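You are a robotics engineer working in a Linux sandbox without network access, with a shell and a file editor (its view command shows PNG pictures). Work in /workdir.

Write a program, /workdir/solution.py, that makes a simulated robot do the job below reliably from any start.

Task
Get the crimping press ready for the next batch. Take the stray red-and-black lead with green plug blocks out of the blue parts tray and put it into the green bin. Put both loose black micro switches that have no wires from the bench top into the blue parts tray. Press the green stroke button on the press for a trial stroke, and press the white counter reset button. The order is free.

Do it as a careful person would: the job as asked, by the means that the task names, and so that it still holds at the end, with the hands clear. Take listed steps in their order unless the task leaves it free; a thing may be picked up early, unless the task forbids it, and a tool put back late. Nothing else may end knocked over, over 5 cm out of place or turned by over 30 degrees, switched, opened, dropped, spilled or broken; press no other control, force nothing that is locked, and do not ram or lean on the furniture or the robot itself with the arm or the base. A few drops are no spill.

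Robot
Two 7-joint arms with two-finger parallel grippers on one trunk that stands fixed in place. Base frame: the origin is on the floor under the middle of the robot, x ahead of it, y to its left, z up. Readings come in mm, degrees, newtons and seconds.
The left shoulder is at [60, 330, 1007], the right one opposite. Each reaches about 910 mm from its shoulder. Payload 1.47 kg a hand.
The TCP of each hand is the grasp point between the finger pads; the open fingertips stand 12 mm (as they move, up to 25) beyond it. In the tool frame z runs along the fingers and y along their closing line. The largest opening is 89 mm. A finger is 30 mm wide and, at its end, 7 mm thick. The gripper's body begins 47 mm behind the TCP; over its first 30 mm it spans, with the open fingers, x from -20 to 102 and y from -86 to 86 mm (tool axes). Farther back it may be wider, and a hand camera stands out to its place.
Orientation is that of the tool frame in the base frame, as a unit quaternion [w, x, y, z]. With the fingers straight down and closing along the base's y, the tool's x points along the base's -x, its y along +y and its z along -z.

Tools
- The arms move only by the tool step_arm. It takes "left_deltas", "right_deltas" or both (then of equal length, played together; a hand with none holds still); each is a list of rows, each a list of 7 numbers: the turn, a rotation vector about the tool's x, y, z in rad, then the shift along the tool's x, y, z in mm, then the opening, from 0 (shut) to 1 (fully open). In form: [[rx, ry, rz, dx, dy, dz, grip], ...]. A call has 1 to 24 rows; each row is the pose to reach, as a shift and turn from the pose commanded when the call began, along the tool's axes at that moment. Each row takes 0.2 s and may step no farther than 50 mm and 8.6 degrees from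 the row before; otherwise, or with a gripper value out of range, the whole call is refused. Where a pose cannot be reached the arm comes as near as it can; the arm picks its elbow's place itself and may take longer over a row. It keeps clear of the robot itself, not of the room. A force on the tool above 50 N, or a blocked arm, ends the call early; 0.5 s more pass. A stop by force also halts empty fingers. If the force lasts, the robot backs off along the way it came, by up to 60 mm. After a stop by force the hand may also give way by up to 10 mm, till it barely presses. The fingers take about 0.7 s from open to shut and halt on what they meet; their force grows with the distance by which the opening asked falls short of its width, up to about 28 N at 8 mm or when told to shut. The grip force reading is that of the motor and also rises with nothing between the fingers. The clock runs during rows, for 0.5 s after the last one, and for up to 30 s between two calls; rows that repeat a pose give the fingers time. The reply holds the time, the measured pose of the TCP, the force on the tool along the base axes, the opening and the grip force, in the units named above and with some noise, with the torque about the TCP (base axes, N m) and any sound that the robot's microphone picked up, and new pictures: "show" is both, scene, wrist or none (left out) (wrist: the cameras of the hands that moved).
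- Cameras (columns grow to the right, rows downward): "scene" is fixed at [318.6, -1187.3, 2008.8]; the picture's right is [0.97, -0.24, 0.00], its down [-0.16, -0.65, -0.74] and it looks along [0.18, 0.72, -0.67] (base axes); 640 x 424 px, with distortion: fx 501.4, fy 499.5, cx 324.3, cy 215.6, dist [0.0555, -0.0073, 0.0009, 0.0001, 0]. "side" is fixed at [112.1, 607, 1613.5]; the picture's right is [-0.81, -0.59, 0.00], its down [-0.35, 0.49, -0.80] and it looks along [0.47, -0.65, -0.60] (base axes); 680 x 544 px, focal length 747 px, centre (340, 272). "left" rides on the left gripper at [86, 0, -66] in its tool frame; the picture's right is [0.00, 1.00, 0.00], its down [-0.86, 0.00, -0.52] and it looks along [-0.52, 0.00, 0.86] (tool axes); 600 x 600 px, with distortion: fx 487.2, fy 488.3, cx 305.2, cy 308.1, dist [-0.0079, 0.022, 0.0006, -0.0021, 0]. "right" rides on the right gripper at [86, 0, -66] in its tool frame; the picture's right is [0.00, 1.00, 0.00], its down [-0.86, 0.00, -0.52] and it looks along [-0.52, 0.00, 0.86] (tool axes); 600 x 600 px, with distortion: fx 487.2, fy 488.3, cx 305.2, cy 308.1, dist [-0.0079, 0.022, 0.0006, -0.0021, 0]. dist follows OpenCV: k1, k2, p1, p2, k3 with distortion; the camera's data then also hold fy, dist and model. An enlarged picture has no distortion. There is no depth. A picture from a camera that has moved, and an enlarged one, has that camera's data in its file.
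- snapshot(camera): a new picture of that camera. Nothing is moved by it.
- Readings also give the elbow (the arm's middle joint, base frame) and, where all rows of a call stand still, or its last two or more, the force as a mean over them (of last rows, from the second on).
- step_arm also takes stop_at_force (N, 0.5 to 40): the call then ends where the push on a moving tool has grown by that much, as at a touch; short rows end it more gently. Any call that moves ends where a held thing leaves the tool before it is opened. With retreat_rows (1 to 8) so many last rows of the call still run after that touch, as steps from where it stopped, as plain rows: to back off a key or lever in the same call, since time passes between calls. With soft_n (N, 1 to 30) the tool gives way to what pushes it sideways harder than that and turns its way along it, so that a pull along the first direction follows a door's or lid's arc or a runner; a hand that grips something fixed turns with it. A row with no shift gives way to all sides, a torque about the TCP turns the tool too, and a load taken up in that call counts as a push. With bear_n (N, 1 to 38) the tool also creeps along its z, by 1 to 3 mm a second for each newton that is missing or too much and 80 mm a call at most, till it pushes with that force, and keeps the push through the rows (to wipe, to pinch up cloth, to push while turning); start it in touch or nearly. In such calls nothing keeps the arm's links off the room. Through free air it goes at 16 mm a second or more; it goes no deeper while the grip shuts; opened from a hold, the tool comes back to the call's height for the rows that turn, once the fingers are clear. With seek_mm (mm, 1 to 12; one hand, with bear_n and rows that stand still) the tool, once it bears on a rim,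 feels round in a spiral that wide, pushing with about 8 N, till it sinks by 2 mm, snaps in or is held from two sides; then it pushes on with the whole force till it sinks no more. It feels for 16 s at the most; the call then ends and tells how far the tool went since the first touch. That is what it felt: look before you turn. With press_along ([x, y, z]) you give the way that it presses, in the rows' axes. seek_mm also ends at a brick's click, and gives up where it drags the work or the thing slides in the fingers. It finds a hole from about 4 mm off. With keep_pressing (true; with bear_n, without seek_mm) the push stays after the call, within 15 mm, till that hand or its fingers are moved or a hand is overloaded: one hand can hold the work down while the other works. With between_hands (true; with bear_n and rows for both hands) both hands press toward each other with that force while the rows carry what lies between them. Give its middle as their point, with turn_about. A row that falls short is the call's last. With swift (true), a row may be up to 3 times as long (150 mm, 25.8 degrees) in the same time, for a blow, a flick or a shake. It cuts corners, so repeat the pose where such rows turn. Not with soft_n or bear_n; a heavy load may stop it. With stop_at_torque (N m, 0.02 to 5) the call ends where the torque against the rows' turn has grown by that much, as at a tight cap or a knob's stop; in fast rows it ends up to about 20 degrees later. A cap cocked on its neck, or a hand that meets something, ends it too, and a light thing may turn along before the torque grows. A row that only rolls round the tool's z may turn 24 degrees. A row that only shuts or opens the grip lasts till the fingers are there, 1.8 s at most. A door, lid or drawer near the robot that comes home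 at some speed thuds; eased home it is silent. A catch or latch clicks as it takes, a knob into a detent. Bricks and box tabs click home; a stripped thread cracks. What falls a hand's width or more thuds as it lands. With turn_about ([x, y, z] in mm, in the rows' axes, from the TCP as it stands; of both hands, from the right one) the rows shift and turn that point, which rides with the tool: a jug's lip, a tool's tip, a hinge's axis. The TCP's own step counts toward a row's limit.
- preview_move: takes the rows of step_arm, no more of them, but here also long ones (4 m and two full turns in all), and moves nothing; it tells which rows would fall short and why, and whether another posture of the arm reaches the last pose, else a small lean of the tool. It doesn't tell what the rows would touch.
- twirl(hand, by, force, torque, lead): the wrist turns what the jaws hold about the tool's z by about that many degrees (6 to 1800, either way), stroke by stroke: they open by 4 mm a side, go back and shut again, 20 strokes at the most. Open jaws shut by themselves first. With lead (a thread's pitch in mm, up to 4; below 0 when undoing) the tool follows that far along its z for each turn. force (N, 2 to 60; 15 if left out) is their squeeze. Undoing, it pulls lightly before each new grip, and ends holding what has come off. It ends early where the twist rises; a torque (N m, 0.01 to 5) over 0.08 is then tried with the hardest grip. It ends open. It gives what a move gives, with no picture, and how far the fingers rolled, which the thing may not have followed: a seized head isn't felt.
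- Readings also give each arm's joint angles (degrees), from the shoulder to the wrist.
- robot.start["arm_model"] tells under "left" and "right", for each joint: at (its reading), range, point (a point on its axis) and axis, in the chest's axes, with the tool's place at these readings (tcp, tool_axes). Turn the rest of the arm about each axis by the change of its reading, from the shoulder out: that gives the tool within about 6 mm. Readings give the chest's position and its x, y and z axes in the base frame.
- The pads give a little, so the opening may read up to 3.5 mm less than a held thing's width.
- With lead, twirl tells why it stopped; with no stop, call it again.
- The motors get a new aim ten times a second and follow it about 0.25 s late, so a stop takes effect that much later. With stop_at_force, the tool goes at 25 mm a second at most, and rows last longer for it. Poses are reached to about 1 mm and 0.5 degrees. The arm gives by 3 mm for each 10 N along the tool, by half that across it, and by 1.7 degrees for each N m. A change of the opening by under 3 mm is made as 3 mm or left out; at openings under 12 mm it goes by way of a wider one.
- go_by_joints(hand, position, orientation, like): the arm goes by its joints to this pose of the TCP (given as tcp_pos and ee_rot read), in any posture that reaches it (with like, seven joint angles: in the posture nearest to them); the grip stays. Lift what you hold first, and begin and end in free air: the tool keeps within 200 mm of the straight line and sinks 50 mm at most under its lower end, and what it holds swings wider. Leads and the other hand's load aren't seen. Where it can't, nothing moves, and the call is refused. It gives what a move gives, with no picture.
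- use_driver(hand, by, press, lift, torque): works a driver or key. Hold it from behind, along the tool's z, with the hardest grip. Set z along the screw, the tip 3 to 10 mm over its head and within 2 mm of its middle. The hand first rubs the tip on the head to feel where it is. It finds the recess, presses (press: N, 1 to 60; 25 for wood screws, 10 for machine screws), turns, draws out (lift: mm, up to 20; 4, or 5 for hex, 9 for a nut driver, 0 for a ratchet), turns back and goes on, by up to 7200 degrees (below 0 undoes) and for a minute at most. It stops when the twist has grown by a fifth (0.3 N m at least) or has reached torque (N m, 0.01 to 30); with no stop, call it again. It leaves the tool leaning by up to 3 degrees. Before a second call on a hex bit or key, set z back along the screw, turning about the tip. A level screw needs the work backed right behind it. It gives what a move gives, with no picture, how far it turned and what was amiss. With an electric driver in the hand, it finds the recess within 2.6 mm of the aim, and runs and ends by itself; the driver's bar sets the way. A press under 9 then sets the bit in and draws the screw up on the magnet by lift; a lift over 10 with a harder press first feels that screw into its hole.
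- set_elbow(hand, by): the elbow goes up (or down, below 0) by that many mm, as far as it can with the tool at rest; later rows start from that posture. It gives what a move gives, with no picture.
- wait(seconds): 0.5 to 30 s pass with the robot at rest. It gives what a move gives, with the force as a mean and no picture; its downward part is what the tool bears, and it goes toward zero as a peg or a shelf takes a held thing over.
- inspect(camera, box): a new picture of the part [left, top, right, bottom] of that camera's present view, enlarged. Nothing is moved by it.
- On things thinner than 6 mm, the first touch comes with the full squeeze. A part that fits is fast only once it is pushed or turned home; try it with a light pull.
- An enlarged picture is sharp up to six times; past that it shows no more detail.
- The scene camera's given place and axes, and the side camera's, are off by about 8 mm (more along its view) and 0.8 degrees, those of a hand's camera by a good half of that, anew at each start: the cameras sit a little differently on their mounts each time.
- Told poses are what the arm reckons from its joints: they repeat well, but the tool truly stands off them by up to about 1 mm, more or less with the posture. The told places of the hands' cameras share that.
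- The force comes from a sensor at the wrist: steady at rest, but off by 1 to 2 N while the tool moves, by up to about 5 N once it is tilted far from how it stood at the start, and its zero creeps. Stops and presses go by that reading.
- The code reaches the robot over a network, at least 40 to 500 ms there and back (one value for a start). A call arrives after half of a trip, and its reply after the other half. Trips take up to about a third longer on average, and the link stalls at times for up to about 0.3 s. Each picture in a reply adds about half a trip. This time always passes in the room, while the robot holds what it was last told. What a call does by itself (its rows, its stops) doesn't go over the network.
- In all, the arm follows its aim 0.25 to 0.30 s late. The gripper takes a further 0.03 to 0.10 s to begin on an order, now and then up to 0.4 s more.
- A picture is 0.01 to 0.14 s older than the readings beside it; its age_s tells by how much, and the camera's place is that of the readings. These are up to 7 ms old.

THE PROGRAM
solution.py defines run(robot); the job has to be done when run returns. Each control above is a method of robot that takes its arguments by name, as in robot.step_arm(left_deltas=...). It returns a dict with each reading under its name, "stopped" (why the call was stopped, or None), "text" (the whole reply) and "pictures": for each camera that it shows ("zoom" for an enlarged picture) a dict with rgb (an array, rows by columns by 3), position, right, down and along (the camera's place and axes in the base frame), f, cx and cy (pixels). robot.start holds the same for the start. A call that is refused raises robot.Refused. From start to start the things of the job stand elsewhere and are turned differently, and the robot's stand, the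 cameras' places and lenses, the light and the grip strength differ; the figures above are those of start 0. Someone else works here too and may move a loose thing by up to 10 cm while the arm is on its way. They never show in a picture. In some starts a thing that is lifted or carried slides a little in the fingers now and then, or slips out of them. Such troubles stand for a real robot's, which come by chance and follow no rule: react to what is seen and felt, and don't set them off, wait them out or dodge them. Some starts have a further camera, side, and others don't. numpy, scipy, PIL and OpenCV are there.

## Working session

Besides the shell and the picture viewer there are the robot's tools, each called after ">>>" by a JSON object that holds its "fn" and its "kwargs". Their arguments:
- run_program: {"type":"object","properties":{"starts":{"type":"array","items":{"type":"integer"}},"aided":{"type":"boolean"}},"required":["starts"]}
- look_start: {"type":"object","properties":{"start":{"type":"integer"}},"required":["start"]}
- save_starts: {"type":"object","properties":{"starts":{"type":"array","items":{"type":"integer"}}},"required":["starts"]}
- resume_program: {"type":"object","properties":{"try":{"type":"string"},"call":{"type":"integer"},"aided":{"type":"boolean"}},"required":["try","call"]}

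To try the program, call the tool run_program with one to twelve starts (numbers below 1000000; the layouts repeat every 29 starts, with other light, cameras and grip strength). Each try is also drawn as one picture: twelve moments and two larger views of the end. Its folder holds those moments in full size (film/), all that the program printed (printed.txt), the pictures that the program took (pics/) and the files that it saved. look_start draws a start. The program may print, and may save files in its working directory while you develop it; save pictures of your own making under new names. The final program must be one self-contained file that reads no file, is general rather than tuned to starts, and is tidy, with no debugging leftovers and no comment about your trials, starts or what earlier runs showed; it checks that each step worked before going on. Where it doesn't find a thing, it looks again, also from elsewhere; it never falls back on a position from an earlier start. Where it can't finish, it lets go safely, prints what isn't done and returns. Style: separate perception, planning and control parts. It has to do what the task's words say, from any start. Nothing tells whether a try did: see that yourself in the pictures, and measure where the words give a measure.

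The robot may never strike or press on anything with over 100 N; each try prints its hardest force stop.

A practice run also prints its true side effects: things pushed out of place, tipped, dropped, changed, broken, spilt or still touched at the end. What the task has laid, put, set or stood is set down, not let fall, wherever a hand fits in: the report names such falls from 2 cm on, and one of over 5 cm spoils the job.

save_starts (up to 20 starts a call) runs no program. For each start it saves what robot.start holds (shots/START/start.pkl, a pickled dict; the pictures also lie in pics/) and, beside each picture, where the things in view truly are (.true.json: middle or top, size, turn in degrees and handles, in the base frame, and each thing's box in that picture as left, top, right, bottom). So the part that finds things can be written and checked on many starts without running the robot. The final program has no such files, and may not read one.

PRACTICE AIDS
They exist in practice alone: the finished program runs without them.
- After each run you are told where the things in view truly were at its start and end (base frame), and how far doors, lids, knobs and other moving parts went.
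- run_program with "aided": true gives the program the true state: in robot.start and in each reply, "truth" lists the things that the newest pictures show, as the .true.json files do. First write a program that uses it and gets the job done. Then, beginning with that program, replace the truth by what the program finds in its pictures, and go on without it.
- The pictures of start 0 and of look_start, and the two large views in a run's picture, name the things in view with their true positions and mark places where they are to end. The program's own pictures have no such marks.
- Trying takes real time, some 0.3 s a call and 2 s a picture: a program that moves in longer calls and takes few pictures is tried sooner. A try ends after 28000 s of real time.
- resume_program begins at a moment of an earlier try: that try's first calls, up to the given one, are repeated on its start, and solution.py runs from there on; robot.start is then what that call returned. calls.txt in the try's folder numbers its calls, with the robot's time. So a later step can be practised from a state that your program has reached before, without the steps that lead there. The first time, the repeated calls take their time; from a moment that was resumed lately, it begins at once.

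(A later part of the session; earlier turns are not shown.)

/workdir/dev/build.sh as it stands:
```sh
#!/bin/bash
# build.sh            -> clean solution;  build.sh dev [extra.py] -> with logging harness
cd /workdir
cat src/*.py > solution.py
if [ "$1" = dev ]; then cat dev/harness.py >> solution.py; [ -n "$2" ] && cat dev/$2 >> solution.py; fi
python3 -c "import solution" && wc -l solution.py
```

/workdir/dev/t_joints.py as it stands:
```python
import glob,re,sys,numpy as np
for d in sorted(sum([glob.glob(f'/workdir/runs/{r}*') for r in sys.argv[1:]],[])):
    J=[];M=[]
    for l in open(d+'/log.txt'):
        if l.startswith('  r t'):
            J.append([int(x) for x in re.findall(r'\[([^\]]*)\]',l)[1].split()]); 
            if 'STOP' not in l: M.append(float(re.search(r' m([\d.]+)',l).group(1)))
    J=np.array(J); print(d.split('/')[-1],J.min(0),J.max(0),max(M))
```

>>> {"fn": "run_program", "kwargs": {"starts": [3,19,10,15,18,13], "aided": true}}

```text
start 3: the program ran to its end; ended at 379 s after 130 calls; force stops 0; side effects: none; picture: runs/010_start3/film.png
truly, at the start (base frame, mm): ferrite of the front lead middle [724.0, -19.0, 822.0], turned -69.0 degrees; parts bin middle [513.0, -557.0, 812.0], turned -162.0 degrees; spare micro switch middle [602.0, -340.0, 753.0], turned -93.0 degrees; parts tray middle [754.0, 11.0, 790.0], turned -78.0 degrees; spare micro switch middle [552.0, -335.0, 753.0], turned 147.0 degrees; stroke button middle [610.0, 248.0, 1128.0], slid to -0.0 (shut 0.0, open 4.0); counter reset button middle [610.0, 298.0, 1128.0], slid to -0.0 (shut 0.0, open 4.0); press power switch middle [606.0, 349.0, 1128.0], turned to 90.0 degrees (shut 0.0, open 90.0); terminal reel middle [569.0, 350.0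, 1500.0], turned to 0.0 degrees (shut -190.0, open 360.0); press ram middle [619.0, 287.0, 944.0], slid to 0.0 (shut 0.0, open 30.0)
truly, at the end (base frame, mm): ferrite of the front lead middle [511.0, -557.0, 761.0], turned 109.0 degrees; parts bin middle [513.0, -557.0, 812.0], turned -161.0 degrees; spare micro switch middle [602.0, -340.0, 753.0], turned -93.0 degrees; parts tray middle [754.0, 11.0, 790.0], turned -78.0 degrees; spare micro switch middle [552.0, -335.0, 753.0], turned 147.0 degrees; stroke button middle [610.0, 248.0, 1128.0], slid to -0.0 (shut 0.0, open 4.0); counter reset button middle [610.0, 298.0, 1128.0], slid to -0.0 (shut 0.0, open 4.0); press power switch middle [606.0, 349.0, 1128.0], turned to 90.0 degrees (shut 0.0, open 90.0); terminal reel middle [569.0, 350.0, 1500.0], turned to 0.0 degrees (shut -190.0, open 360.0); plug block middle [428.0, -497.0, 761.0], turned 128.0 degrees; plug block middle [447.0, -505.0, 758.0], turned 156.0 degrees; press ram middle [619.0, 287.0, 944.0], slid to 0.0 (shut 0.0, open 30.0)
truly, parts that move: stroke button slides from 0 (shut) to 4 (open) mm: -0 at the start, -0 to -0 on the way, -0 at the end; counter reset button slides from 0 (shut) to 4 (open) mm: -0 at the start, -0 to -0 on the way, -0 at the end; press power switch turns from 0 (shut) to 90 (open) degrees: 90 at the start, 90 to 90 on the way, 90 at the end; terminal reel turns from -190 (shut) to 360 (open) degrees: 0 at the start, 0 to 0 on the way, 0 at the end; press ram slides from 0 (shut) to 30 (open) mm: 0 at the start, 0 to 0 on the way, 0 at the end; sixteenth switch lever turns from 0 (shut) to 16 (open) degrees: -0 at the start, -0 to -0 on the way, -0 at the end; ninth switch lever turns from 0 (shut) to 16 (open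) degrees: -0 at the start, -0 to -0 on the way, -0 at the end; seventh switch lever turns from 0 (shut) to 16 (open) degrees: -0 at the start, -0 to -0 on the way, -0 at the end
drop bin -25 [ 563.8 -404.1  979.3]
lead: it slipped out of the fingers
lead: it has moved

start 19: the program ran to its end; ended at 264 s after 96 calls; force stops 0; side effects: lead core was dropped, not set down; ferrite of the front lead was let fall 9 cm into its place; picture: runs/010_start19/film.png
truly, at the start (base frame, mm): ferrite of the front lead middle [725.0, -65.0, 822.0], turned -74.0 degrees; parts bin middle [537.0, -531.0, 812.0], turned -70.0 degrees; spare micro switch middle [452.0, -188.0, 753.0], turned 99.0 degrees; parts tray middle [755.0, -39.0, 790.0], turned -78.0 degrees; spare micro switch middle [432.0, -119.0, 753.0], turned 157.0 degrees; stroke button middle [610.0, 198.0, 1128.0], slid to -0.0 (shut 0.0, open 4.0); counter reset button middle [610.0, 248.0, 1128.0], slid to -0.0 (shut 0.0, open 4.0); press power switch middle [606.0, 299.0, 1128.0], turned to 90.0 degrees (shut 0.0, open 90.0); terminal reel middle [569.0, 300.0, 1500.0], turned to 0.0 degrees (shut -190.0, open 360.0); press ram middle [619.0, 237.0, 944.0], slid to 0.0 (shut 0.0, open 30.0)
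truly, at the end (base frame, mm): ferrite of the front lead middle [606.0, -448.0, 855.0], turned -139.0 degrees; parts bin middle [537.0, -531.0, 813.0], turned -70.0 degrees; spare micro switch middle [452.0, -188.0, 753.0], turned 99.0 degrees; parts tray middle [755.0, -39.0, 790.0], turned -78.0 degrees; spare micro switch middle [432.0, -119.0, 753.0], turned 157.0 degrees; stroke button middle [610.0, 198.0, 1128.0], slid to -0.0 (shut 0.0, open 4.0); counter reset button middle [610.0, 248.0, 1128.0], slid to -0.0 (shut 0.0, open 4.0); press power switch middle [606.0, 299.0, 1128.0], turned to 90.0 degrees (shut 0.0, open 90.0); red wire end of the front lead middle [645.0, -407.0, 911.0], turned 43.0 degrees; red wire middle [627.0, -425.0, 884.0]; black wire middle [629.0, -426.0, 878.0]; black wire end of the front lead middle [652.0, -402.0, 892.0], turned 41.0 degrees; terminal reel middle [569.0, 300.0, 1500.0], turned to 0.0 degrees (shut -190.0, open 360.0); red wire middle [590.0, -460.0, 815.0]; black wire middle [594.0, -454.0, 805.0]
truly, parts that move: stroke button slides from 0 (shut) to 4 (open) mm: -0 at the start, -0 to -0 on the way, -0 at the end; counter reset button slides from 0 (shut) to 4 (open) mm: -0 at the start, -0 to -0 on the way, -0 at the end; press power switch turns from 0 (shut) to 90 (open) degrees: 90 at the start, 90 to 90 on the way, 90 at the end; terminal reel turns from -190 (shut) to 360 (open) degrees: 0 at the start, 0 to 0 on the way, 0 at the end; press ram slides from 0 (shut) to 30 (open) mm: 0 at the start, 0 to 0 on the way, 0 at the end; sixteenth switch lever turns from 0 (shut) to 16 (open) degrees: -0 at the start, -0 to -0 on the way, -0 at the end; ninth switch lever turns from 0 (shut) to 16 (open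) degrees: -0 at the start, -0 to -0 on the way, -0 at the end; seventh switch lever turns from 0 (shut) to 16 (open) degrees: -0 at the start, -0 to -0 on the way, -0 at the end
drop bin -5 [ 572.2 -438.   962.1]
lead: it slipped out of the fingers
lead: the lead was not found

start 10: the program ran to its end; ended at 310 s after 121 calls; force stops 0; side effects: none; picture: runs/010_start10/film.png
truly, at the start (base frame, mm): ferrite of the front lead middle [722.0, -69.0, 822.0], turned -71.0 degrees; parts bin middle [509.0, -517.0, 812.0], turned 64.0 degrees; spare micro switch middle [596.0, -310.0, 753.0], turned 24.0 degrees; parts tray middle [755.0, -39.0, 790.0], turned -78.0 degrees; spare micro switch middle [446.0, -205.0, 753.0], turned 134.0 degrees; stroke button middle [610.0, 198.0, 1128.0], slid to -0.0 (shut 0.0, open 4.0); press power switch middle [606.0, 299.0, 1128.0], turned to 90.0 degrees (shut 0.0, open 90.0); terminal reel middle [569.0, 300.0, 1500.0], turned to 0.0 degrees (shut -190.0, open 360.0); press ram middle [619.0, 237.0, 944.0], slid to 0.0 (shut 0.0, open 30.0)
truly, at the end (base frame, mm): ferrite of the front lead middle [500.0, -512.0, 761.0], turned -14.0 degrees; parts bin middle [509.0, -517.0, 812.0], turned 64.0 degrees; spare micro switch middle [596.0, -310.0, 753.0], turned 24.0 degrees; parts tray middle [755.0, -39.0, 790.0], turned -78.0 degrees; spare micro switch middle [446.0, -205.0, 753.0], turned 134.0 degrees; stroke button middle [610.0, 198.0, 1128.0], slid to -0.0 (shut 0.0, open 4.0); counter reset button middle [610.0, 248.0, 1128.0], slid to -0.0 (shut 0.0, open 4.0); press power switch middle [606.0, 299.0, 1128.0], turned to 90.0 degrees (shut 0.0, open 90.0); terminal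 reel middle [569.0, 300.0, 1500.0], turned to 0.0 degrees (shut -190.0, open 360.0); red wire end of the front lead middle [421.0, -500.0, 764.0], turned 158.0 degrees; red wire middle [457.0, -508.0, 763.0]; black wire end of the front lead middle [425.0, -523.0, 763.0], turned -172.0 degrees; black wire middle [460.0, -513.0, 762.0]
truly, parts that move: stroke button slides from 0 (shut) to 4 (open) mm: -0 at the start, -0 to -0 on the way, -0 at the end; press power switch turns from 0 (shut) to 90 (open) degrees: 90 at the start, 90 to 90 on the way, 90 at the end; terminal reel turns from -190 (shut) to 360 (open) degrees: 0 at the start, 0 to 0 on the way, 0 at the end; press ram slides from 0 (shut) to 30 (open) mm: 0 at the start, 0 to 0 on the way, 0 at the end; counter reset button slides from 0 (shut) to 4 (open) mm: -0 at the start, -0 to -0 on the way, -0 at the end; sixteenth switch lever turns from 0 (shut) to 16 (open) degrees: -0 at the start, -0 to -0 on the way, -0 at the end; ninth switch lever turns from 0 (shut) to 16 (open) degrees: -0 at the start, -0 to -0 on the way, -0 at the end; fourteenth switch lever turns from 0 (shut) to 16 (open) degrees: -0 at the start, -0 to -0 on the way, -0 at the end
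drop bin -12 [ 541.4 -441.2  956.5]
lead: it slipped out of the fingers
lead: the lead was not found

start 15: the program ran to its end; ended at 252 s after 98 calls; force stops 0; side effects: none; picture: runs/010_start15/film.png
truly, at the start (base frame, mm): ferrite of the front lead middle [771.0, -69.0, 822.0], turned -71.0 degrees; parts bin middle [567.0, -381.0, 812.0], turned 90.0 degrees; spare micro switch middle [532.0, -201.0, 753.0], turned -10.0 degrees; parts tray middle [805.0, -39.0, 790.0], turned -79.0 degrees; spare micro switch middle [516.0, -246.0, 753.0], turned 57.0 degrees; stroke button middle [660.0, 198.0, 1128.0], slid to -0.0 (shut 0.0, open 4.0); counter reset button middle [660.0, 248.0, 1128.0], slid to -0.0 (shut 0.0, open 4.0); terminal reel middle [619.0, 300.0, 1500.0], turned to 0.0 degrees (shut -190.0, open 360.0); press power switch middle [656.0, 299.0, 1128.0], turned to 90.0 degrees (shut 0.0, open 90.0)
truly, at the end (base frame, mm): ferrite of the front lead middle [551.0, -383.0, 761.0], turned -180.0 degrees; parts bin middle [567.0, -381.0, 813.0], turned 90.0 degrees; spare micro switch middle [532.0, -201.0, 753.0], turned -10.0 degrees; parts tray middle [805.0, -39.0, 790.0], turned -78.0 degrees; spare micro switch middle [516.0, -246.0, 753.0], turned 57.0 degrees; stroke button middle [660.0, 198.0, 1128.0], slid to -0.0 (shut 0.0, open 4.0); counter reset button middle [660.0, 248.0, 1128.0], slid to -0.0 (shut 0.0, open 4.0); press power switch middle [656.0, 299.0, 1128.0], turned to 90.0 degrees (shut 0.0, open 90.0); plug block middle [466.0, -442.0, 761.0], turned -162.0 degrees; plug block middle [480.0, -427.0, 758.0], turned -134.0 degrees; red wire middle [510.0, -398.0, 758.0]; black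 wire middle [508.0, -411.0, 758.0]
truly, parts that move: stroke button slides from 0 (shut) to 4 (open) mm: -0 at the start, -0 to -0 on the way, -0 at the end; counter reset button slides from 0 (shut) to 4 (open) mm: -0 at the start, -0 to -0 on the way, -0 at the end; terminal reel turns from -190 (shut) to 360 (open) degrees: 0 at the start, 0 to 0 on the way, 0 at the end; press power switch turns from 0 (shut) to 90 (open) degrees: 90 at the start, 90 to 90 on the way, 90 at the end; press ram slides from 0 (shut) to 30 (open) mm: 0 at the start, 0 to 0 on the way, 0 at the end; ninth switch lever turns from 0 (shut) to 16 (open) degrees: -0 at the start, -0 to -0 on the way, -0 at the end; fourteenth switch lever turns from 0 (shut) to 16 (open) degrees: -0 at the start, -0 to -0 on the way, -0 at the end; first switch lever turns from 0 (shut) to 16 (open) degrees: -0 at the start, -0 to -0 on the way, -0 at the end
drop tray 0 [ 694.4 -163.3  976.2]
lead: it slipped out of the fingers

start 18: the program ran to its end; ended at 231 s after 92 calls; force stops 0; side effects: none; picture: runs/010_start18/film.png
truly, at the start (base frame, mm): ferrite of the front lead middle [719.0, -20.0, 822.0], turned -66.0 degrees; parts bin middle [566.0, -452.0, 812.0], turned -177.0 degrees; spare micro switch middle [423.0, -254.0, 753.0], turned -16.0 degrees; parts tray middle [753.0, 11.0, 790.0], turned -79.0 degrees; spare micro switch middle [635.0, -267.0, 753.0], turned 77.0 degrees; stroke button middle [610.0, 248.0, 1128.0], slid to -0.0 (shut 0.0, open 4.0); counter reset button middle [610.0, 298.0, 1128.0], slid to -0.0 (shut 0.0, open 4.0); terminal reel middle [569.0, 350.0, 1500.0], turned to 0.0 degrees (shut -190.0, open 360.0); press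 power switch middle [606.0, 349.0, 1128.0], turned to 90.0 degrees (shut 0.0, open 90.0)
truly, at the end (base frame, mm): ferrite of the front lead middle [567.0, -436.0, 761.0], turned 111.0 degrees; parts bin middle [566.0, -452.0, 812.0], turned -177.0 degrees; spare micro switch middle [423.0, -254.0, 753.0], turned -16.0 degrees; parts tray middle [753.0, 11.0, 790.0], turned -79.0 degrees; spare micro switch middle [635.0, -267.0, 753.0], turned 77.0 degrees; stroke button middle [610.0, 248.0, 1128.0], slid to -0.0 (shut 0.0, open 4.0); counter reset button middle [610.0, 298.0, 1128.0], slid to -0.0 (shut 0.0, open 4.0); press power switch middle [606.0, 349.0, 1128.0], turned to 90.0 degrees (shut 0.0, open 90.0); terminal reel middle [569.0, 350.0, 1500.0], turned to 0.0 degrees (shut -190.0, open 360.0); plug block middle [499.0, -362.0, 768.0], turned 103.0 degrees; plug block middle [501.0, -384.0, 758.0], turned 154.0 degrees; black wire middle [529.0, -401.0, 763.0]; red wire middle [538.0, -403.0, 758.0]; press ram middle [619.0, 287.0, 944.0], slid to 0.0 (shut 0.0, open 30.0)
truly, parts that move: stroke button slides from 0 (shut) to 4 (open) mm: -0 at the start, -0 to -0 on the way, -0 at the end; counter reset button slides from 0 (shut) to 4 (open) mm: -0 at the start, -0 to -0 on the way, -0 at the end; terminal reel turns from -190 (shut) to 360 (open) degrees: 0 at the start, 0 to 0 on the way, 0 at the end; press power switch turns from 0 (shut) to 90 (open) degrees: 90 at the start, 90 to 90 on the way, 90 at the end; press ram slides from 0 (shut) to 30 (open) mm: 0 at the start, 0 to 0 on the way, 0 at the end; sixteenth switch lever turns from 0 (shut) to 16 (open) degrees: -0 at the start, -0 to -0 on the way, -0 at the end; ninth switch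 lever turns from 0 (shut) to 16 (open) degrees: -0 at the start, -0 to -0 on the way, -0 at the end; fourteenth switch lever turns from 0 (shut) to 16 (open) degrees: -0 at the start, -0 to -0 on the way, -0 at the end
drop tray -35 [ 632.2 -236.2  977.7]
lead: it slipped out of the fingers

start 13: the program ran to its end; ended at 285 s after 111 calls; force stops 0; side effects: none; picture: runs/010_start13/film.png
truly, at the start (base frame, mm): ferrite of the front lead middle [769.0, -120.0, 822.0], turned -70.0 degrees; parts bin middle [604.0, -660.0, 812.0], turned 8.0 degrees; spare micro switch middle [548.0, -469.0, 753.0], turned 167.0 degrees; parts tray middle [803.0, -91.0, 790.0], turned -78.0 degrees; spare micro switch middle [556.0, -396.0, 753.0], turned 65.0 degrees; stroke button middle [660.0, 148.0, 1128.0], slid to -0.0 (shut 0.0, open 4.0); counter reset button middle [660.0, 198.0, 1128.0], slid to -0.0 (shut 0.0, open 4.0); press power switch middle [656.0, 249.0, 1128.0], turned to 90.0 degrees (shut 0.0, open 90.0); terminal reel middle [619.0, 250.0, 1500.0], turned to 0.0 degrees (shut -190.0, open 360.0); press ram middle [669.0, 187.0, 944.0], slid to 0.0 (shut 0.0, open 30.0)
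truly, at the end (base frame, mm): ferrite of the front lead middle [606.0, -647.0, 761.0], turned -84.0 degrees; parts bin middle [604.0, -660.0, 812.0], turned 8.0 degrees; spare micro switch middle [548.0, -469.0, 753.0], turned 167.0 degrees; parts tray middle [803.0, -91.0, 790.0], turned -78.0 degrees; spare micro switch middle [556.0, -396.0, 753.0], turned 65.0 degrees; stroke button middle [660.0, 148.0, 1128.0], slid to -0.0 (shut 0.0, open 4.0); counter reset button middle [660.0, 198.0, 1128.0], slid to -0.0 (shut 0.0, open 4.0); press power switch middle [656.0, 249.0, 1128.0], turned to 90.0 degrees (shut 0.0, open 90.0)
truly, parts that move: stroke button slides from 0 (shut) to 4 (open) mm: -0 at the start, -0 to -0 on the way, -0 at the end; counter reset button slides from 0 (shut) to 4 (open) mm: -0 at the start, -0 to -0 on the way, -0 at the end; press power switch turns from 0 (shut) to 90 (open) degrees: 90 at the start, 90 to 90 on the way, 90 at the end; terminal reel turns from -190 (shut) to 360 (open) degrees: 0 at the start, 0 to 0 on the way, 0 at the end; press ram slides from 0 (shut) to 30 (open) mm: 0 at the start, 0 to 0 on the way, 0 at the end; ninth switch lever turns from 0 (shut) to 16 (open) degrees: -0 at the start, -0 to -0 on the way, -0 at the end; seventh switch lever turns from 0 (shut) to 16 (open) degrees: -0 at the start, -0 to -0 on the way, -0 at the end; fourteenth switch lever turns from 0 (shut) to 16 (open) degrees: -0 at the start, -0 to -0 on the way, -0 at the end
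drop bin -45 [ 642.3 -494.9  972.4]
lead: it slipped out of the fingers
```

```bash
cd /workdir
grep -n -E '^(> (lies_in_bin|stray|untwist|look_for|find_cont)|##|  look)' runs/010_start19/log.txt | tail -32 | cut -c1-170; grep -h untwist runs/010*/log.txt | cut -c1-170 | head -12; python3 dev/t_joints.py 010
```

```text
38:  look 14
39:> look_for_lead [724.1 -66.3 823.6] -74.0 s0.65 n251
43:  look 15
55:## drop bin -5 [ 572.2 -438.   962.1]
61:## lead: it slipped out of the fingers
65:> untwist [ 28. -34. -18. 114. -10.  98.  12.] [ 14. -32.  -9. 114.  -5.  97.   5.] [ 360.2 -330.7 1157.2] 
68:  look 16
70:  look 17
72:  look 18
74:  look 19
76:  look 20
78:  look 21
81:  look 22
82:> find_container 0.4s [757.5 -39.1 751.6] 101.2
83:> find_container 0.3s [ 537.1 -531.9  751.6] 19.5
87:  look 24
88:> lies_in_bin 0.0s False
89:> stray_ferrite 43.0s None
91:  look 25
92:## lead: the lead was not found
95:> untwist [ 42. -36. -25. 113. -15. 100.  18.] [ 35. -35. -21. 114. -12.  99.  15.] [ 360.3 -330.5 1157.4] 
97:  look 26
99:  look 27
101:  look 28
103:  look 29
105:  look 30
107:  look 31
110:  look 32
111:> find_container 0.4s [753.9 -38.9 751.6] 101.6
112:> find_container 0.3s [ 536.3 -532.4  751.6] 19.9
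116:  look 34
117:> lies_in_bin 0.0s True
> untwist [  3. -31.  -2. 114.  -1.  97.   1.] [  3. -31.  -2. 114.  -1.  97.   1.] [ 360.3 -329.1 1156.6] 
> untwist [ 37. -35. -23. 113. -13.  99.  16.] [ 26. -33. -16. 114.  -9.  98.  11.] [ 361.3 -330.2 1157.4] 
> untwist [ 70. -48. -37. 112. -28. 108.  35.] [ 26. -33. -16. 114.  -9.  98.  10.] [ 359.8 -330.8 1157.2] 
> untwist [ 21. -32. -13. 114.  -7.  98.   8.] [ 21. -32. -13. 114.  -7.  98.   8.] [ 360.7 -330.5 1156.8] 
> untwist [ 53. -40. -30. 114. -20. 102.  25.] [  8. -32.  -5. 114.  -2.  97.   4.] [ 360.3 -328.  1155.4] 
> untwist [ -2. -31.   1. 114.   0.  97.  -1.] [ -2. -31.   1. 114.   0.  97.  -1.] [ 359.7 -330.3 1157.5] 
> untwist [ 17. -32. -11. 114.  -6.  97.   8.] [ 18. -32. -11. 114.  -6.  97.   8.] [ 359.4 -329.2 1156.7] 
> untwist [ -7. -31.   5. 114.   2.  97.  -3.] [ -7. -31.   5. 114.   2.  97.  -3.] [ 360.2 -330.5 1157.2] 
> untwist [ 36. -35. -22. 114. -13.  99.  16.] [ 25. -33. -16. 114.  -9.  98.  11.] [ 359.5 -328.5 1155.9] 
> untwist [ 19. -32. -12. 114.  -6.  98.   8.] [ 19. -32. -12. 114.  -6.  98.   8.] [ 360.2 -329.9 1157.2] 
> untwist [ 28. -34. -18. 114. -10.  98.  12.] [ 14. -32.  -9. 114.  -5.  97.   5.] [ 360.2 -330.7 1157.2] 
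> untwist [ 42. -36. -25. 113. -15. 100.  18.] [ 35. -35. -21. 114. -12.  99.  15.] [ 360.3 -330.5 1157.4] 
010_start10 [   3  -71 -113   40  -73   55 -138] [120  59   3 132  20 124 146] 2.0
010_start13 [ -12  -40  -56   46  -29   40 -152] [ 74  65   6 114  38 112 122] 3.1
010_start15 [  -5  -39 -141   41  -37   43 -139] [127  64   9 131  37 124 131] 2.8
010_start18 [  -7  -61 -125   47  -64   53 -138] [158  58  17 133  21 119 150] 2.1
010_start19 [  -7  -36  -80   48  -36   42 -141] [ 67  58  -2 130  30 110 153] 4.3
010_start3 [ -14  -43  -74   44  -33   33 -139] [ 74  62  12 133  26 110 125] 2.6
```

```bash
cd /workdir && ls && wc -l src/*.py && cat dev/build.sh
```

```text
backup
dev
pics
runs
shots
solution.py
src
start0
view
   96 src/10_geometry.py
  106 src/20_models.py
  193 src/30_camera.py
  130 src/40_press.py
  125 src/45_containers.py
  182 src/50_switches.py
  101 src/55_lead.py
  134 src/70_planning.py
  113 src/75_grasps.py
  104 src/80_control.py
   93 src/85_pressjob.py
  308 src/90_benchjob.py
   24 src/99_run.py
 1709 total
#!/bin/bash
# build.sh            -> clean solution;  build.sh dev [extra.py] -> with logging harness
cd /workdir
cat src/*.py > solution.py
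if [ "$1" = dev ]; then cat dev/harness.py >> solution.py; [ -n "$2" ] && cat dev/$2 >> solution.py; fi
python3 -c "import solution" && wc -l solution.py
```

```bash
cd /workdir && cat src/10_geometry.py src/20_models.py src/30_camera.py
```

```text
"""Get the crimping press ready for the next batch.

The left hand runs a trial stroke and resets the counter. The right hand moves the
stray lead from the blue tray to the green bin, and the two loose micro switches
from the bench to the tray. Everything is found with the hand cameras.

Lengths are in mm, angles in radians and forces in N, all in the base frame.
"""
from contextlib import suppress
from copy import copy
from dataclasses import dataclass, field, replace
from functools import lru_cache
from itertools import combinations, product

import cv2
import numpy as np
from scipy import ndimage, optimize
from scipy.spatial.transform import Rotation


# ======================================================================================
# Geometry
# ======================================================================================

UP = np.array([0.0, 0.0, 1.0])
rad = np.radians


def unit(v):
    return v / np.linalg.norm(v, axis=-1, keepdims=True)


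def wrap(angle):
    return (angle + np.pi) % (2 * np.pi) - np.pi


def heading(yaw):
    return np.array([np.cos(yaw), np.sin(yaw), 0.0])


def yaw_of(v):
    return np.arctan2(v[1], v[0])


def at_height(point, z):
    return np.array([point[0], point[1], z], float)


def turned(vector):
    return Rotation.from_rotvec(vector).as_matrix()


def turned_about_z(yaw):
    c, s = np.cos(yaw), np.sin(yaw)
    return np.array([[c, -s, 0.0], [s, c, 0.0], [0.0, 0.0, 1.0]])


@dataclass
class Placement:
    """Where an upright thing stands: the origin of its model and its turn about z."""
    origin: np.ndarray
    yaw: float

    def to_base(self, points):
        return np.asarray(points, float) @ turned_about_z(self.yaw).T + self.origin

    def to_local(self, points):
        return (np.asarray(points, float) - self.origin) @ turned_about_z(self.yaw)


@dataclass
class Pose:
    """A tool pose. With the fingers down, the camera is on the side `yaw`; then the
    fingers swing toward the level vector `lean`, by its length."""
    position: np.ndarray
    yaw: float
    lean: np.ndarray = field(default_factory=lambda: np.zeros(3))

    @property
    def axes(self):
        return turned(np.cross(self.lean, UP)) @ turned_about_z(self.yaw) @ np.diag([1.0, -1.0, -1.0])

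    @staticmethod
    def from_axes(position, axes):
        level = at_height(axes[:, 2], 0.0)
        sine = np.linalg.norm(level)
        lean = level / max(sine, 1e-9) * np.arctan2(sine, -axes[2, 2])
        return Pose(np.asarray(position, float), yaw_of(turned(np.cross(UP, lean)) @ axes[:, 0]), lean)

    def shifted(self, shift):
        return replace(self, position=self.position + shift)

    def backed(self, distance):
        return self.shifted(-distance * self.axes[:, 2])


# ======================================================================================
# Models of the hand and of the things in the cell
# ======================================================================================

FULL_OPENING = 89.0
CAMERA_ON_TOOL = np.array([86.0, 0.0, -66.0])
CAMERA_SQUINT = rad(31.0)            # between the camera's axis and the fingers
FINGER_HALF_WIDTH, FINGER_THICKNESS = 16.5, 7.0
WRIST_BEHIND_TOOL, WRIST_OFFSET, WRIST_REACH = 247.0, 76.0, 641.0
ROLL_LIMIT = rad(155)
GIVE = 0.3                           # of the arm along the tool, in mm for each newton


def tip_length(opening):
    """How far the fingertips stand beyond the TCP; the fingers swing on 55 mm links."""
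    return np.sqrt(55.0 ** 2 - (opening / 2 - 9.0) ** 2) - 30.0


def finger_boxes(opening):
    """Pads, finger backs, links and knuckles, as pairs of corners in the tool frame."""
    tip, gap = tip_length(opening), opening / 2
    one_side = [((-FINGER_HALF_WIDTH, gap, tip - 42), (FINGER_HALF_WIDTH, gap + FINGER_THICKNESS, tip)),
                ((-10, gap, tip - 42), (10, gap + 13, tip - 10)),
                ((-14, gap * 0.7, -50), (14, gap + 22, tip - 38)),
                ((-7, 30, -55 - 0.6 * gap), (7, 53 + 0.8 * gap, tip - 56))]
    return [np.array(box, float) * [1, side, 1] for box in one_side for side in (1, -1)]


HAND_BODY = [np.array(box, float) for box in (
    ((-27, -53, -85), (29, 53, -47)), ((-39, -53, -157), (38, 53, -85)),
    ((-58, -22, -122), (-33, 22, -84)), ((-45, -56, -290), (45, 45, -157)),
    ((38, -6, -128), (80, 6, -95)), ((74, -14, -100), (100, 14, -68)), ((90, -14, -100), (111, 14, -78)))]


def corners(box):
    return np.array(list(product(*np.transpose(box))))


def rounded_outline(half_x, half_y, radius, z):
    return [(sx * (half_x - radius + radius * np.cos(a)), sy * (half_y - radius + radius * np.sin(a)), z)
            for sx, sy in product((1, -1), repeat=2) for a in rad([0, 30, 60, 90])]


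@dataclass(frozen=True)
class Container:
    """An open box with its long side along x and its origin on the bench under its middle.
    Sizes are half lengths. `play` is how far it may stand off its known place without harm."""
    rim: tuple
    foot: tuple
    inside: tuple
    corner: float
    height: float
    floor: float
    play: float

    @property
    def outline(self):
        return np.array(rounded_outline(*self.rim, self.corner, self.height)
                        + rounded_outline(*self.foot, self.corner, 0.0))

    @property
    def walls(self):
        (x, y), (inner_x, inner_y) = self.rim, self.inside
        pair = (((inner_x, -y, 0), (x + 2, y, self.height)), ((-x, inner_y, 0), (x, y + 2, self.height)))
        return [np.array(box, float) * [side, side, 1] for box in pair for side in (1, -1)]

    def holds(self, placement, points, margin=0.0):
        return np.all(np.abs(placement.to_local(points)[..., :2]) < np.array(self.rim) - margin, axis=-1)


BIN = Container(rim=(115.5, 73), foot=(111, 69), inside=(106, 68), corner=5, height=125, floor=4, play=5.5)
TRAY = Container(rim=(182, 131), foot=(163, 112), inside=(165, 114), corner=15, height=80, floor=65, play=13)

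# The press has its origin in the stroke button, x into the machine and y to the left.
PRESS_HEIGHT = 378.0                 # of the buttons over the press's foot
BUTTON_HEIGHT = 5.0                  # of a button's face over its middle
RESET_PROUD = 2.7                    # how far the reset button's disc stands before that middle
STROKE_DIAMETER, RESET_DIAMETER, KNOB_DISTANCE = 22.0, 13.0, 101.0
COUNTER_WINDOW = ((-14.0, 30.0), (22.0, 41.0))
PRESS_BOXES = [np.array(box, float) for box in (
    ((-35, -70, -378), (420, 160, 95)),          # frame, head and flywheel
    ((-75, -100, -378), (0, 450, -290)),         # foot and feed
    ((-55, -20, -378), (0, 200, -90)),           # applicator
    ((-40, -215, -378), (-5, 0, -290)),          # spent carrier strip
    ((-105, 200, -378), (0, 480, 300)),          # strip guide
    ((-70, -190, 222), (-10, 395, 522)),         # terminal reel, in three steps
    ((-70, -148, 122), (-10, 353, 622)),
    ((-70, -48, 80), (-10, 253, 665)))]

WORK_AREA = np.array([(-245.0, -740.0), (190.0, -110.0)])    # the bench beside the press

FERRITE_LENGTH, FERRITE_RADIUS = 29.0, 7.0

# A micro switch has its origin in the body, x toward the lever and y along the body.
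SWITCH_BODY, SWITCH_RADIUS = np.array([11.5, 20.3, 6.5]), 20.0
SWITCH_HOLES, HOLE_RADIUS = ((-1.85, 4.8), (-1.85, -4.8)), 1.15
SLEEVE_TIPS = np.array([(-14.7, 7.4, 0.0), (-14.7, -0.7, 0.0)])
SWITCH_PARTS = (                     # middle, size, turn about z, brightness
    ((0.0, 0.0, 0.0), SWITCH_BODY, 0.0, 130),
    ((-10.2, 7.4, 0.0), (9.0, 3.0, 3.8), 0.0, 60),
    ((-10.2, -0.7, 0.0), (9.0, 3.0, 3.8), 0.0, 60),
    ((-7.8, -8.0, 0.0), (4.1, 0.9, 3.5), 0.0, 255),
    ((9.05, 0.15, 0.0), (0.8, 18.9, 4.0), rad(-17.3), 255))
SWITCH_RESTS = [turned([angle, 0.0, 0.0]) for angle in rad([0, 180, 90, -90])]


# ======================================================================================
# Perception: cameras
# ======================================================================================

class View:
    """A picture and its camera. `mount` is the camera's error on the hand: a shift and a
    rotation vector in the camera's own axes."""

    def __init__(self, picture, mount=np.zeros(6)):
        self.picture = picture
        self.rgb = np.ascontiguousarray(picture["rgb"])
        told = np.column_stack([picture["right"], picture["down"], picture["along"]])
        self.origin = np.asarray(picture["position"], float) + told @ mount[:3]
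        self.axes = told @ turned(mount[3:])
        self.focal = np.array([picture["f"], picture.get("fy", picture["f"])], float)
        self.centre = np.array([picture["cx"], picture["cy"]], float)
        self.distortion = np.asarray(picture.get("dist", np.zeros(5)), float)
        self.size = np.array(self.rgb.shape[1::-1])
        self.hidden = np.zeros(self.rgb.shape[:2], bool)

    def remounted(self, mount):
        view = View(self.picture, mount)
        view.hidden = self.hidden
        return view

    def _distorted(self, flat):
        k1, k2, p1, p2, k3 = self.distortion
        x, y = flat[..., 0], flat[..., 1]
        r2 = np.minimum(x * x + y * y, 2.0)
        gain = 1 + r2 * (k1 + r2 * (k2 + r2 * k3))
        return np.stack([x * gain + 2 * p1 * x * y + p2 * (r2 + 2 * x * x),
                         y * gain + 2 * p2 * x * y + p1 * (r2 + 2 * y * y)], -1)

    def project(self, points):
        local = (np.asarray(points, float) - self.origin) @ self.axes
        flat = local[..., :2] / np.maximum(local[..., 2:], 1.0)
        return self._distorted(flat) * self.focal + self.centre - 0.5

    def rays(self, pixels):
        seen = (np.asarray(pixels, float) + 0.5 - self.centre) / self.focal
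        flat = seen
        for _ in range(4):
            flat = flat + seen - self._distorted(flat)
        return unit(np.concatenate([flat, np.ones_like(flat[..., :1])], -1) @ self.axes.T)

    def on_level(self, pixels, z):
        rays = self.rays(pixels)
        return self.origin + rays * (z - self.origin[2]) / rays[..., 2:]

    def shows(self, points, margin=0):
        pixels = self.project(points)
        return np.all((pixels >= margin) & (pixels < self.size - margin), axis=-1)

    def sample(self, image, points):
        """The values of an image of this view at a two-dimensional array of points."""
        pixels = self.project(points).astype(np.float32)
        return cv2.remap(image, pixels[..., 0], pixels[..., 1], cv2.INTER_LINEAR, borderMode=cv2.BORDER_REPLICATE)

    def sees(self, points):
        """1 where points are in the picture and not behind the fingers, else 0."""
        return self.shows(points, 3) * self.sample((~self.hidden).astype(np.float32), points)

    def smoothly_sampled(self, points, pitch):
        """The picture at points `pitch` apart, smoothed as far as they are coarser than it."""
        pixels_per_step = self.focal[0] * pitch / np.linalg.norm(points.mean((0, 1)) - self.origin)
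        return self.sample(cv2.GaussianBlur(self.rgb.astype(np.float32), (0, 0), 0.4 * pixels_per_step), points)

    def laid_out(self, plan):
        return self.smoothly_sampled(plan.points, plan.pitch)


class Plan:
    """A square, level grid on which pictures are laid out as seen from above."""

    def __init__(self, centre, half_width, pitch):
        self.centre, self.pitch = np.asarray(centre, float), pitch
        self.middle = int(round(half_width / pitch))
        cells = np.arange(2 * self.middle + 1)
        self.points = self.to_base(np.stack(np.meshgrid(cells, cells), -1))

    def to_base(self, cells):
        level = (np.asarray(cells, float) - self.middle) * self.pitch
        return self.centre + np.concatenate([level, np.zeros_like(level[..., :1])], -1)

    def to_cells(self, points):
        return (np.asarray(points, float) - self.centre)[..., :2] / self.pitch + self.middle

    def disc(self, diameter):
        size = int(round(diameter / self.pitch)) | 1
        return cv2.getStructuringElement(cv2.MORPH_ELLIPSE, (size, size))


def filled_hull(shape, pixels):
    mask = np.zeros(shape, np.uint8)
    return cv2.fillConvexPoly(mask, cv2.convexHull(np.round(np.clip(pixels, -9000, 9000)).astype(np.int32)), 1)


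def meeting_points(origins_a, rays_a, origins_b, rays_b):
    """Where pairs of rays come closest, and by how much they miss each other."""
    normal = np.cross(rays_a, rays_b)
    square = np.maximum(np.sum(normal * normal, -1, keepdims=True), 1e-9)
    between = origins_b - origins_a
    along_a = np.sum(np.cross(between, rays_b) * normal, -1, keepdims=True) / square
    along_b = np.sum(np.cross(between, rays_a) * normal, -1, keepdims=True) / square
    middle = (origins_a + along_a * rays_a + origins_b + along_b * rays_b) / 2
    return middle, np.sum(between * normal, -1) / np.sqrt(square[..., 0])


def off_ray(view, through, point):
    """How far a point lies off the ray from a view through another point."""
    return np.linalg.norm(np.cross(unit(through - view.origin), point - view.origin))


def triangulate(views, points):
    """The point nearest to the rays from each view through its own point, and the worst miss."""
    rays = [unit(point - view.origin) for view, point in zip(views, points)]
    across = [np.eye(3) - np.outer(ray, ray) for ray in rays]
    best = np.linalg.lstsq(sum(across), sum(a @ v.origin for a, v in zip(across, views)), rcond=None)[0]
    return best, max(np.linalg.norm(a @ (best - v.origin)) for a, v in zip(across, views))


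def details(view, axes):
    """Rays to the details of a picture, and their descriptors. The picture is first turned to
    look along common axes, so that details compare well between views."""
    focal, half = 520.0, 440
    middle = view.axes[:, 2] @ axes

    def rays(pixels):
        flat = (pixels - half) / focal + middle[:2] / middle[2]
        return np.concatenate([flat, np.ones_like(flat[..., :1])], -1) @ axes.T

    cells = np.arange(2 * half)
    points = view.origin + 500 * rays(np.stack(np.meshgrid(cells, cells), -1))
    grey = view.sample(cv2.cvtColor(view.rgb, cv2.COLOR_RGB2GRAY), points)
    grey = (255 * np.sqrt(grey / 255)).astype(np.uint8)
    sift = cv2.SIFT_create(nfeatures=3000, contrastThreshold=0.008)
    found = {p.pt: p for p in sift.detect(grey, view.shows(points, 12).astype(np.uint8))}.values()
    for point in found:
        point.angle = 0
    found, descriptors = sift.compute(grey, list(found))
    return unit(rays(np.reshape([p.pt for p in found], (-1, 2)) - 0.25)), descriptors


def matched_rays(views, axes):
    """For each pair of views, the two views and their rays to the same details."""
    seen = [(view, *details(view, axes)) for view in views]
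    for (view_a, rays_a, marks_a), (view_b, rays_b, marks_b) in combinations(seen, 2):
        if min(len(rays_a), len(rays_b)) < 10:
            continue
        pairs = [(best.queryIdx, best.trainIdx)
                 for best, second in cv2.BFMatcher().knnMatch(marks_a, marks_b, k=2)
                 if best.distance < 0.7 * second.distance]
        if len(pairs) >= 8:
            first, second = np.transpose(pairs)
            yield (view_a, rays_a[first]), (view_b, rays_b[second])


def calibrate(pictures, facing):
    """The mount error of a hand camera that makes the rays to matched details meet, and the
    places of those details. The pictures all look roughly along `facing`."""
    right = unit(np.cross([0.0, 1.0, 0.0], facing))
    axes = np.column_stack([right, np.cross(facing, right), facing])
    matches = list(matched_rays([View(picture) for picture in pictures], axes))
    if not matches:
        return np.zeros(6), np.zeros((0, 3))
    sides = [(np.array([view.origin for view, rays in side for _ in rays]),
              np.array([view.axes for view, rays in side for _ in rays]),
              np.vstack([rays @ view.axes for view, rays in side])) for side in zip(*matches)]
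    counts = np.array([len(rays) for (_, rays), _ in matches])
    weight = np.repeat(np.minimum(1.0, np.sqrt(30 / counts)), counts)

    def rays(mount):
        for origins, cameras, local in sides:
            yield origins + cameras @ mount[:3]
            yield np.einsum("nij,nj->ni", cameras, local @ turned(mount[3:]).T)

    spread = np.array([3.0, 3.0, 3.0, 0.005, 0.005, 0.005])
    mount = np.zeros(6)
    for gate in (20.0, 4.0, 1.5):
        origins_a, rays_a, origins_b, rays_b = rays(mount)
        points, miss = meeting_points(origins_a, rays_a, origins_b, rays_b)
        depth = np.sum((points - origins_a) * rays_a, -1)
        keep = (np.abs(miss) < gate) & (depth > 150) & (depth < 800)
        keep &= np.linalg.norm(np.cross(rays_a, rays_b), axis=1) > 0.12

        def residuals(scaled):
            miss = meeting_points(*rays(scaled * spread))[1][keep]
            return np.concatenate([2 * weight[keep] * miss / np.sqrt(1 + np.abs(miss) / (gate / 4)), scaled])

        mount = optimize.least_squares(residuals, mount / spread).x * spread
    return mount, meeting_points(*rays(mount))[0][keep]
```

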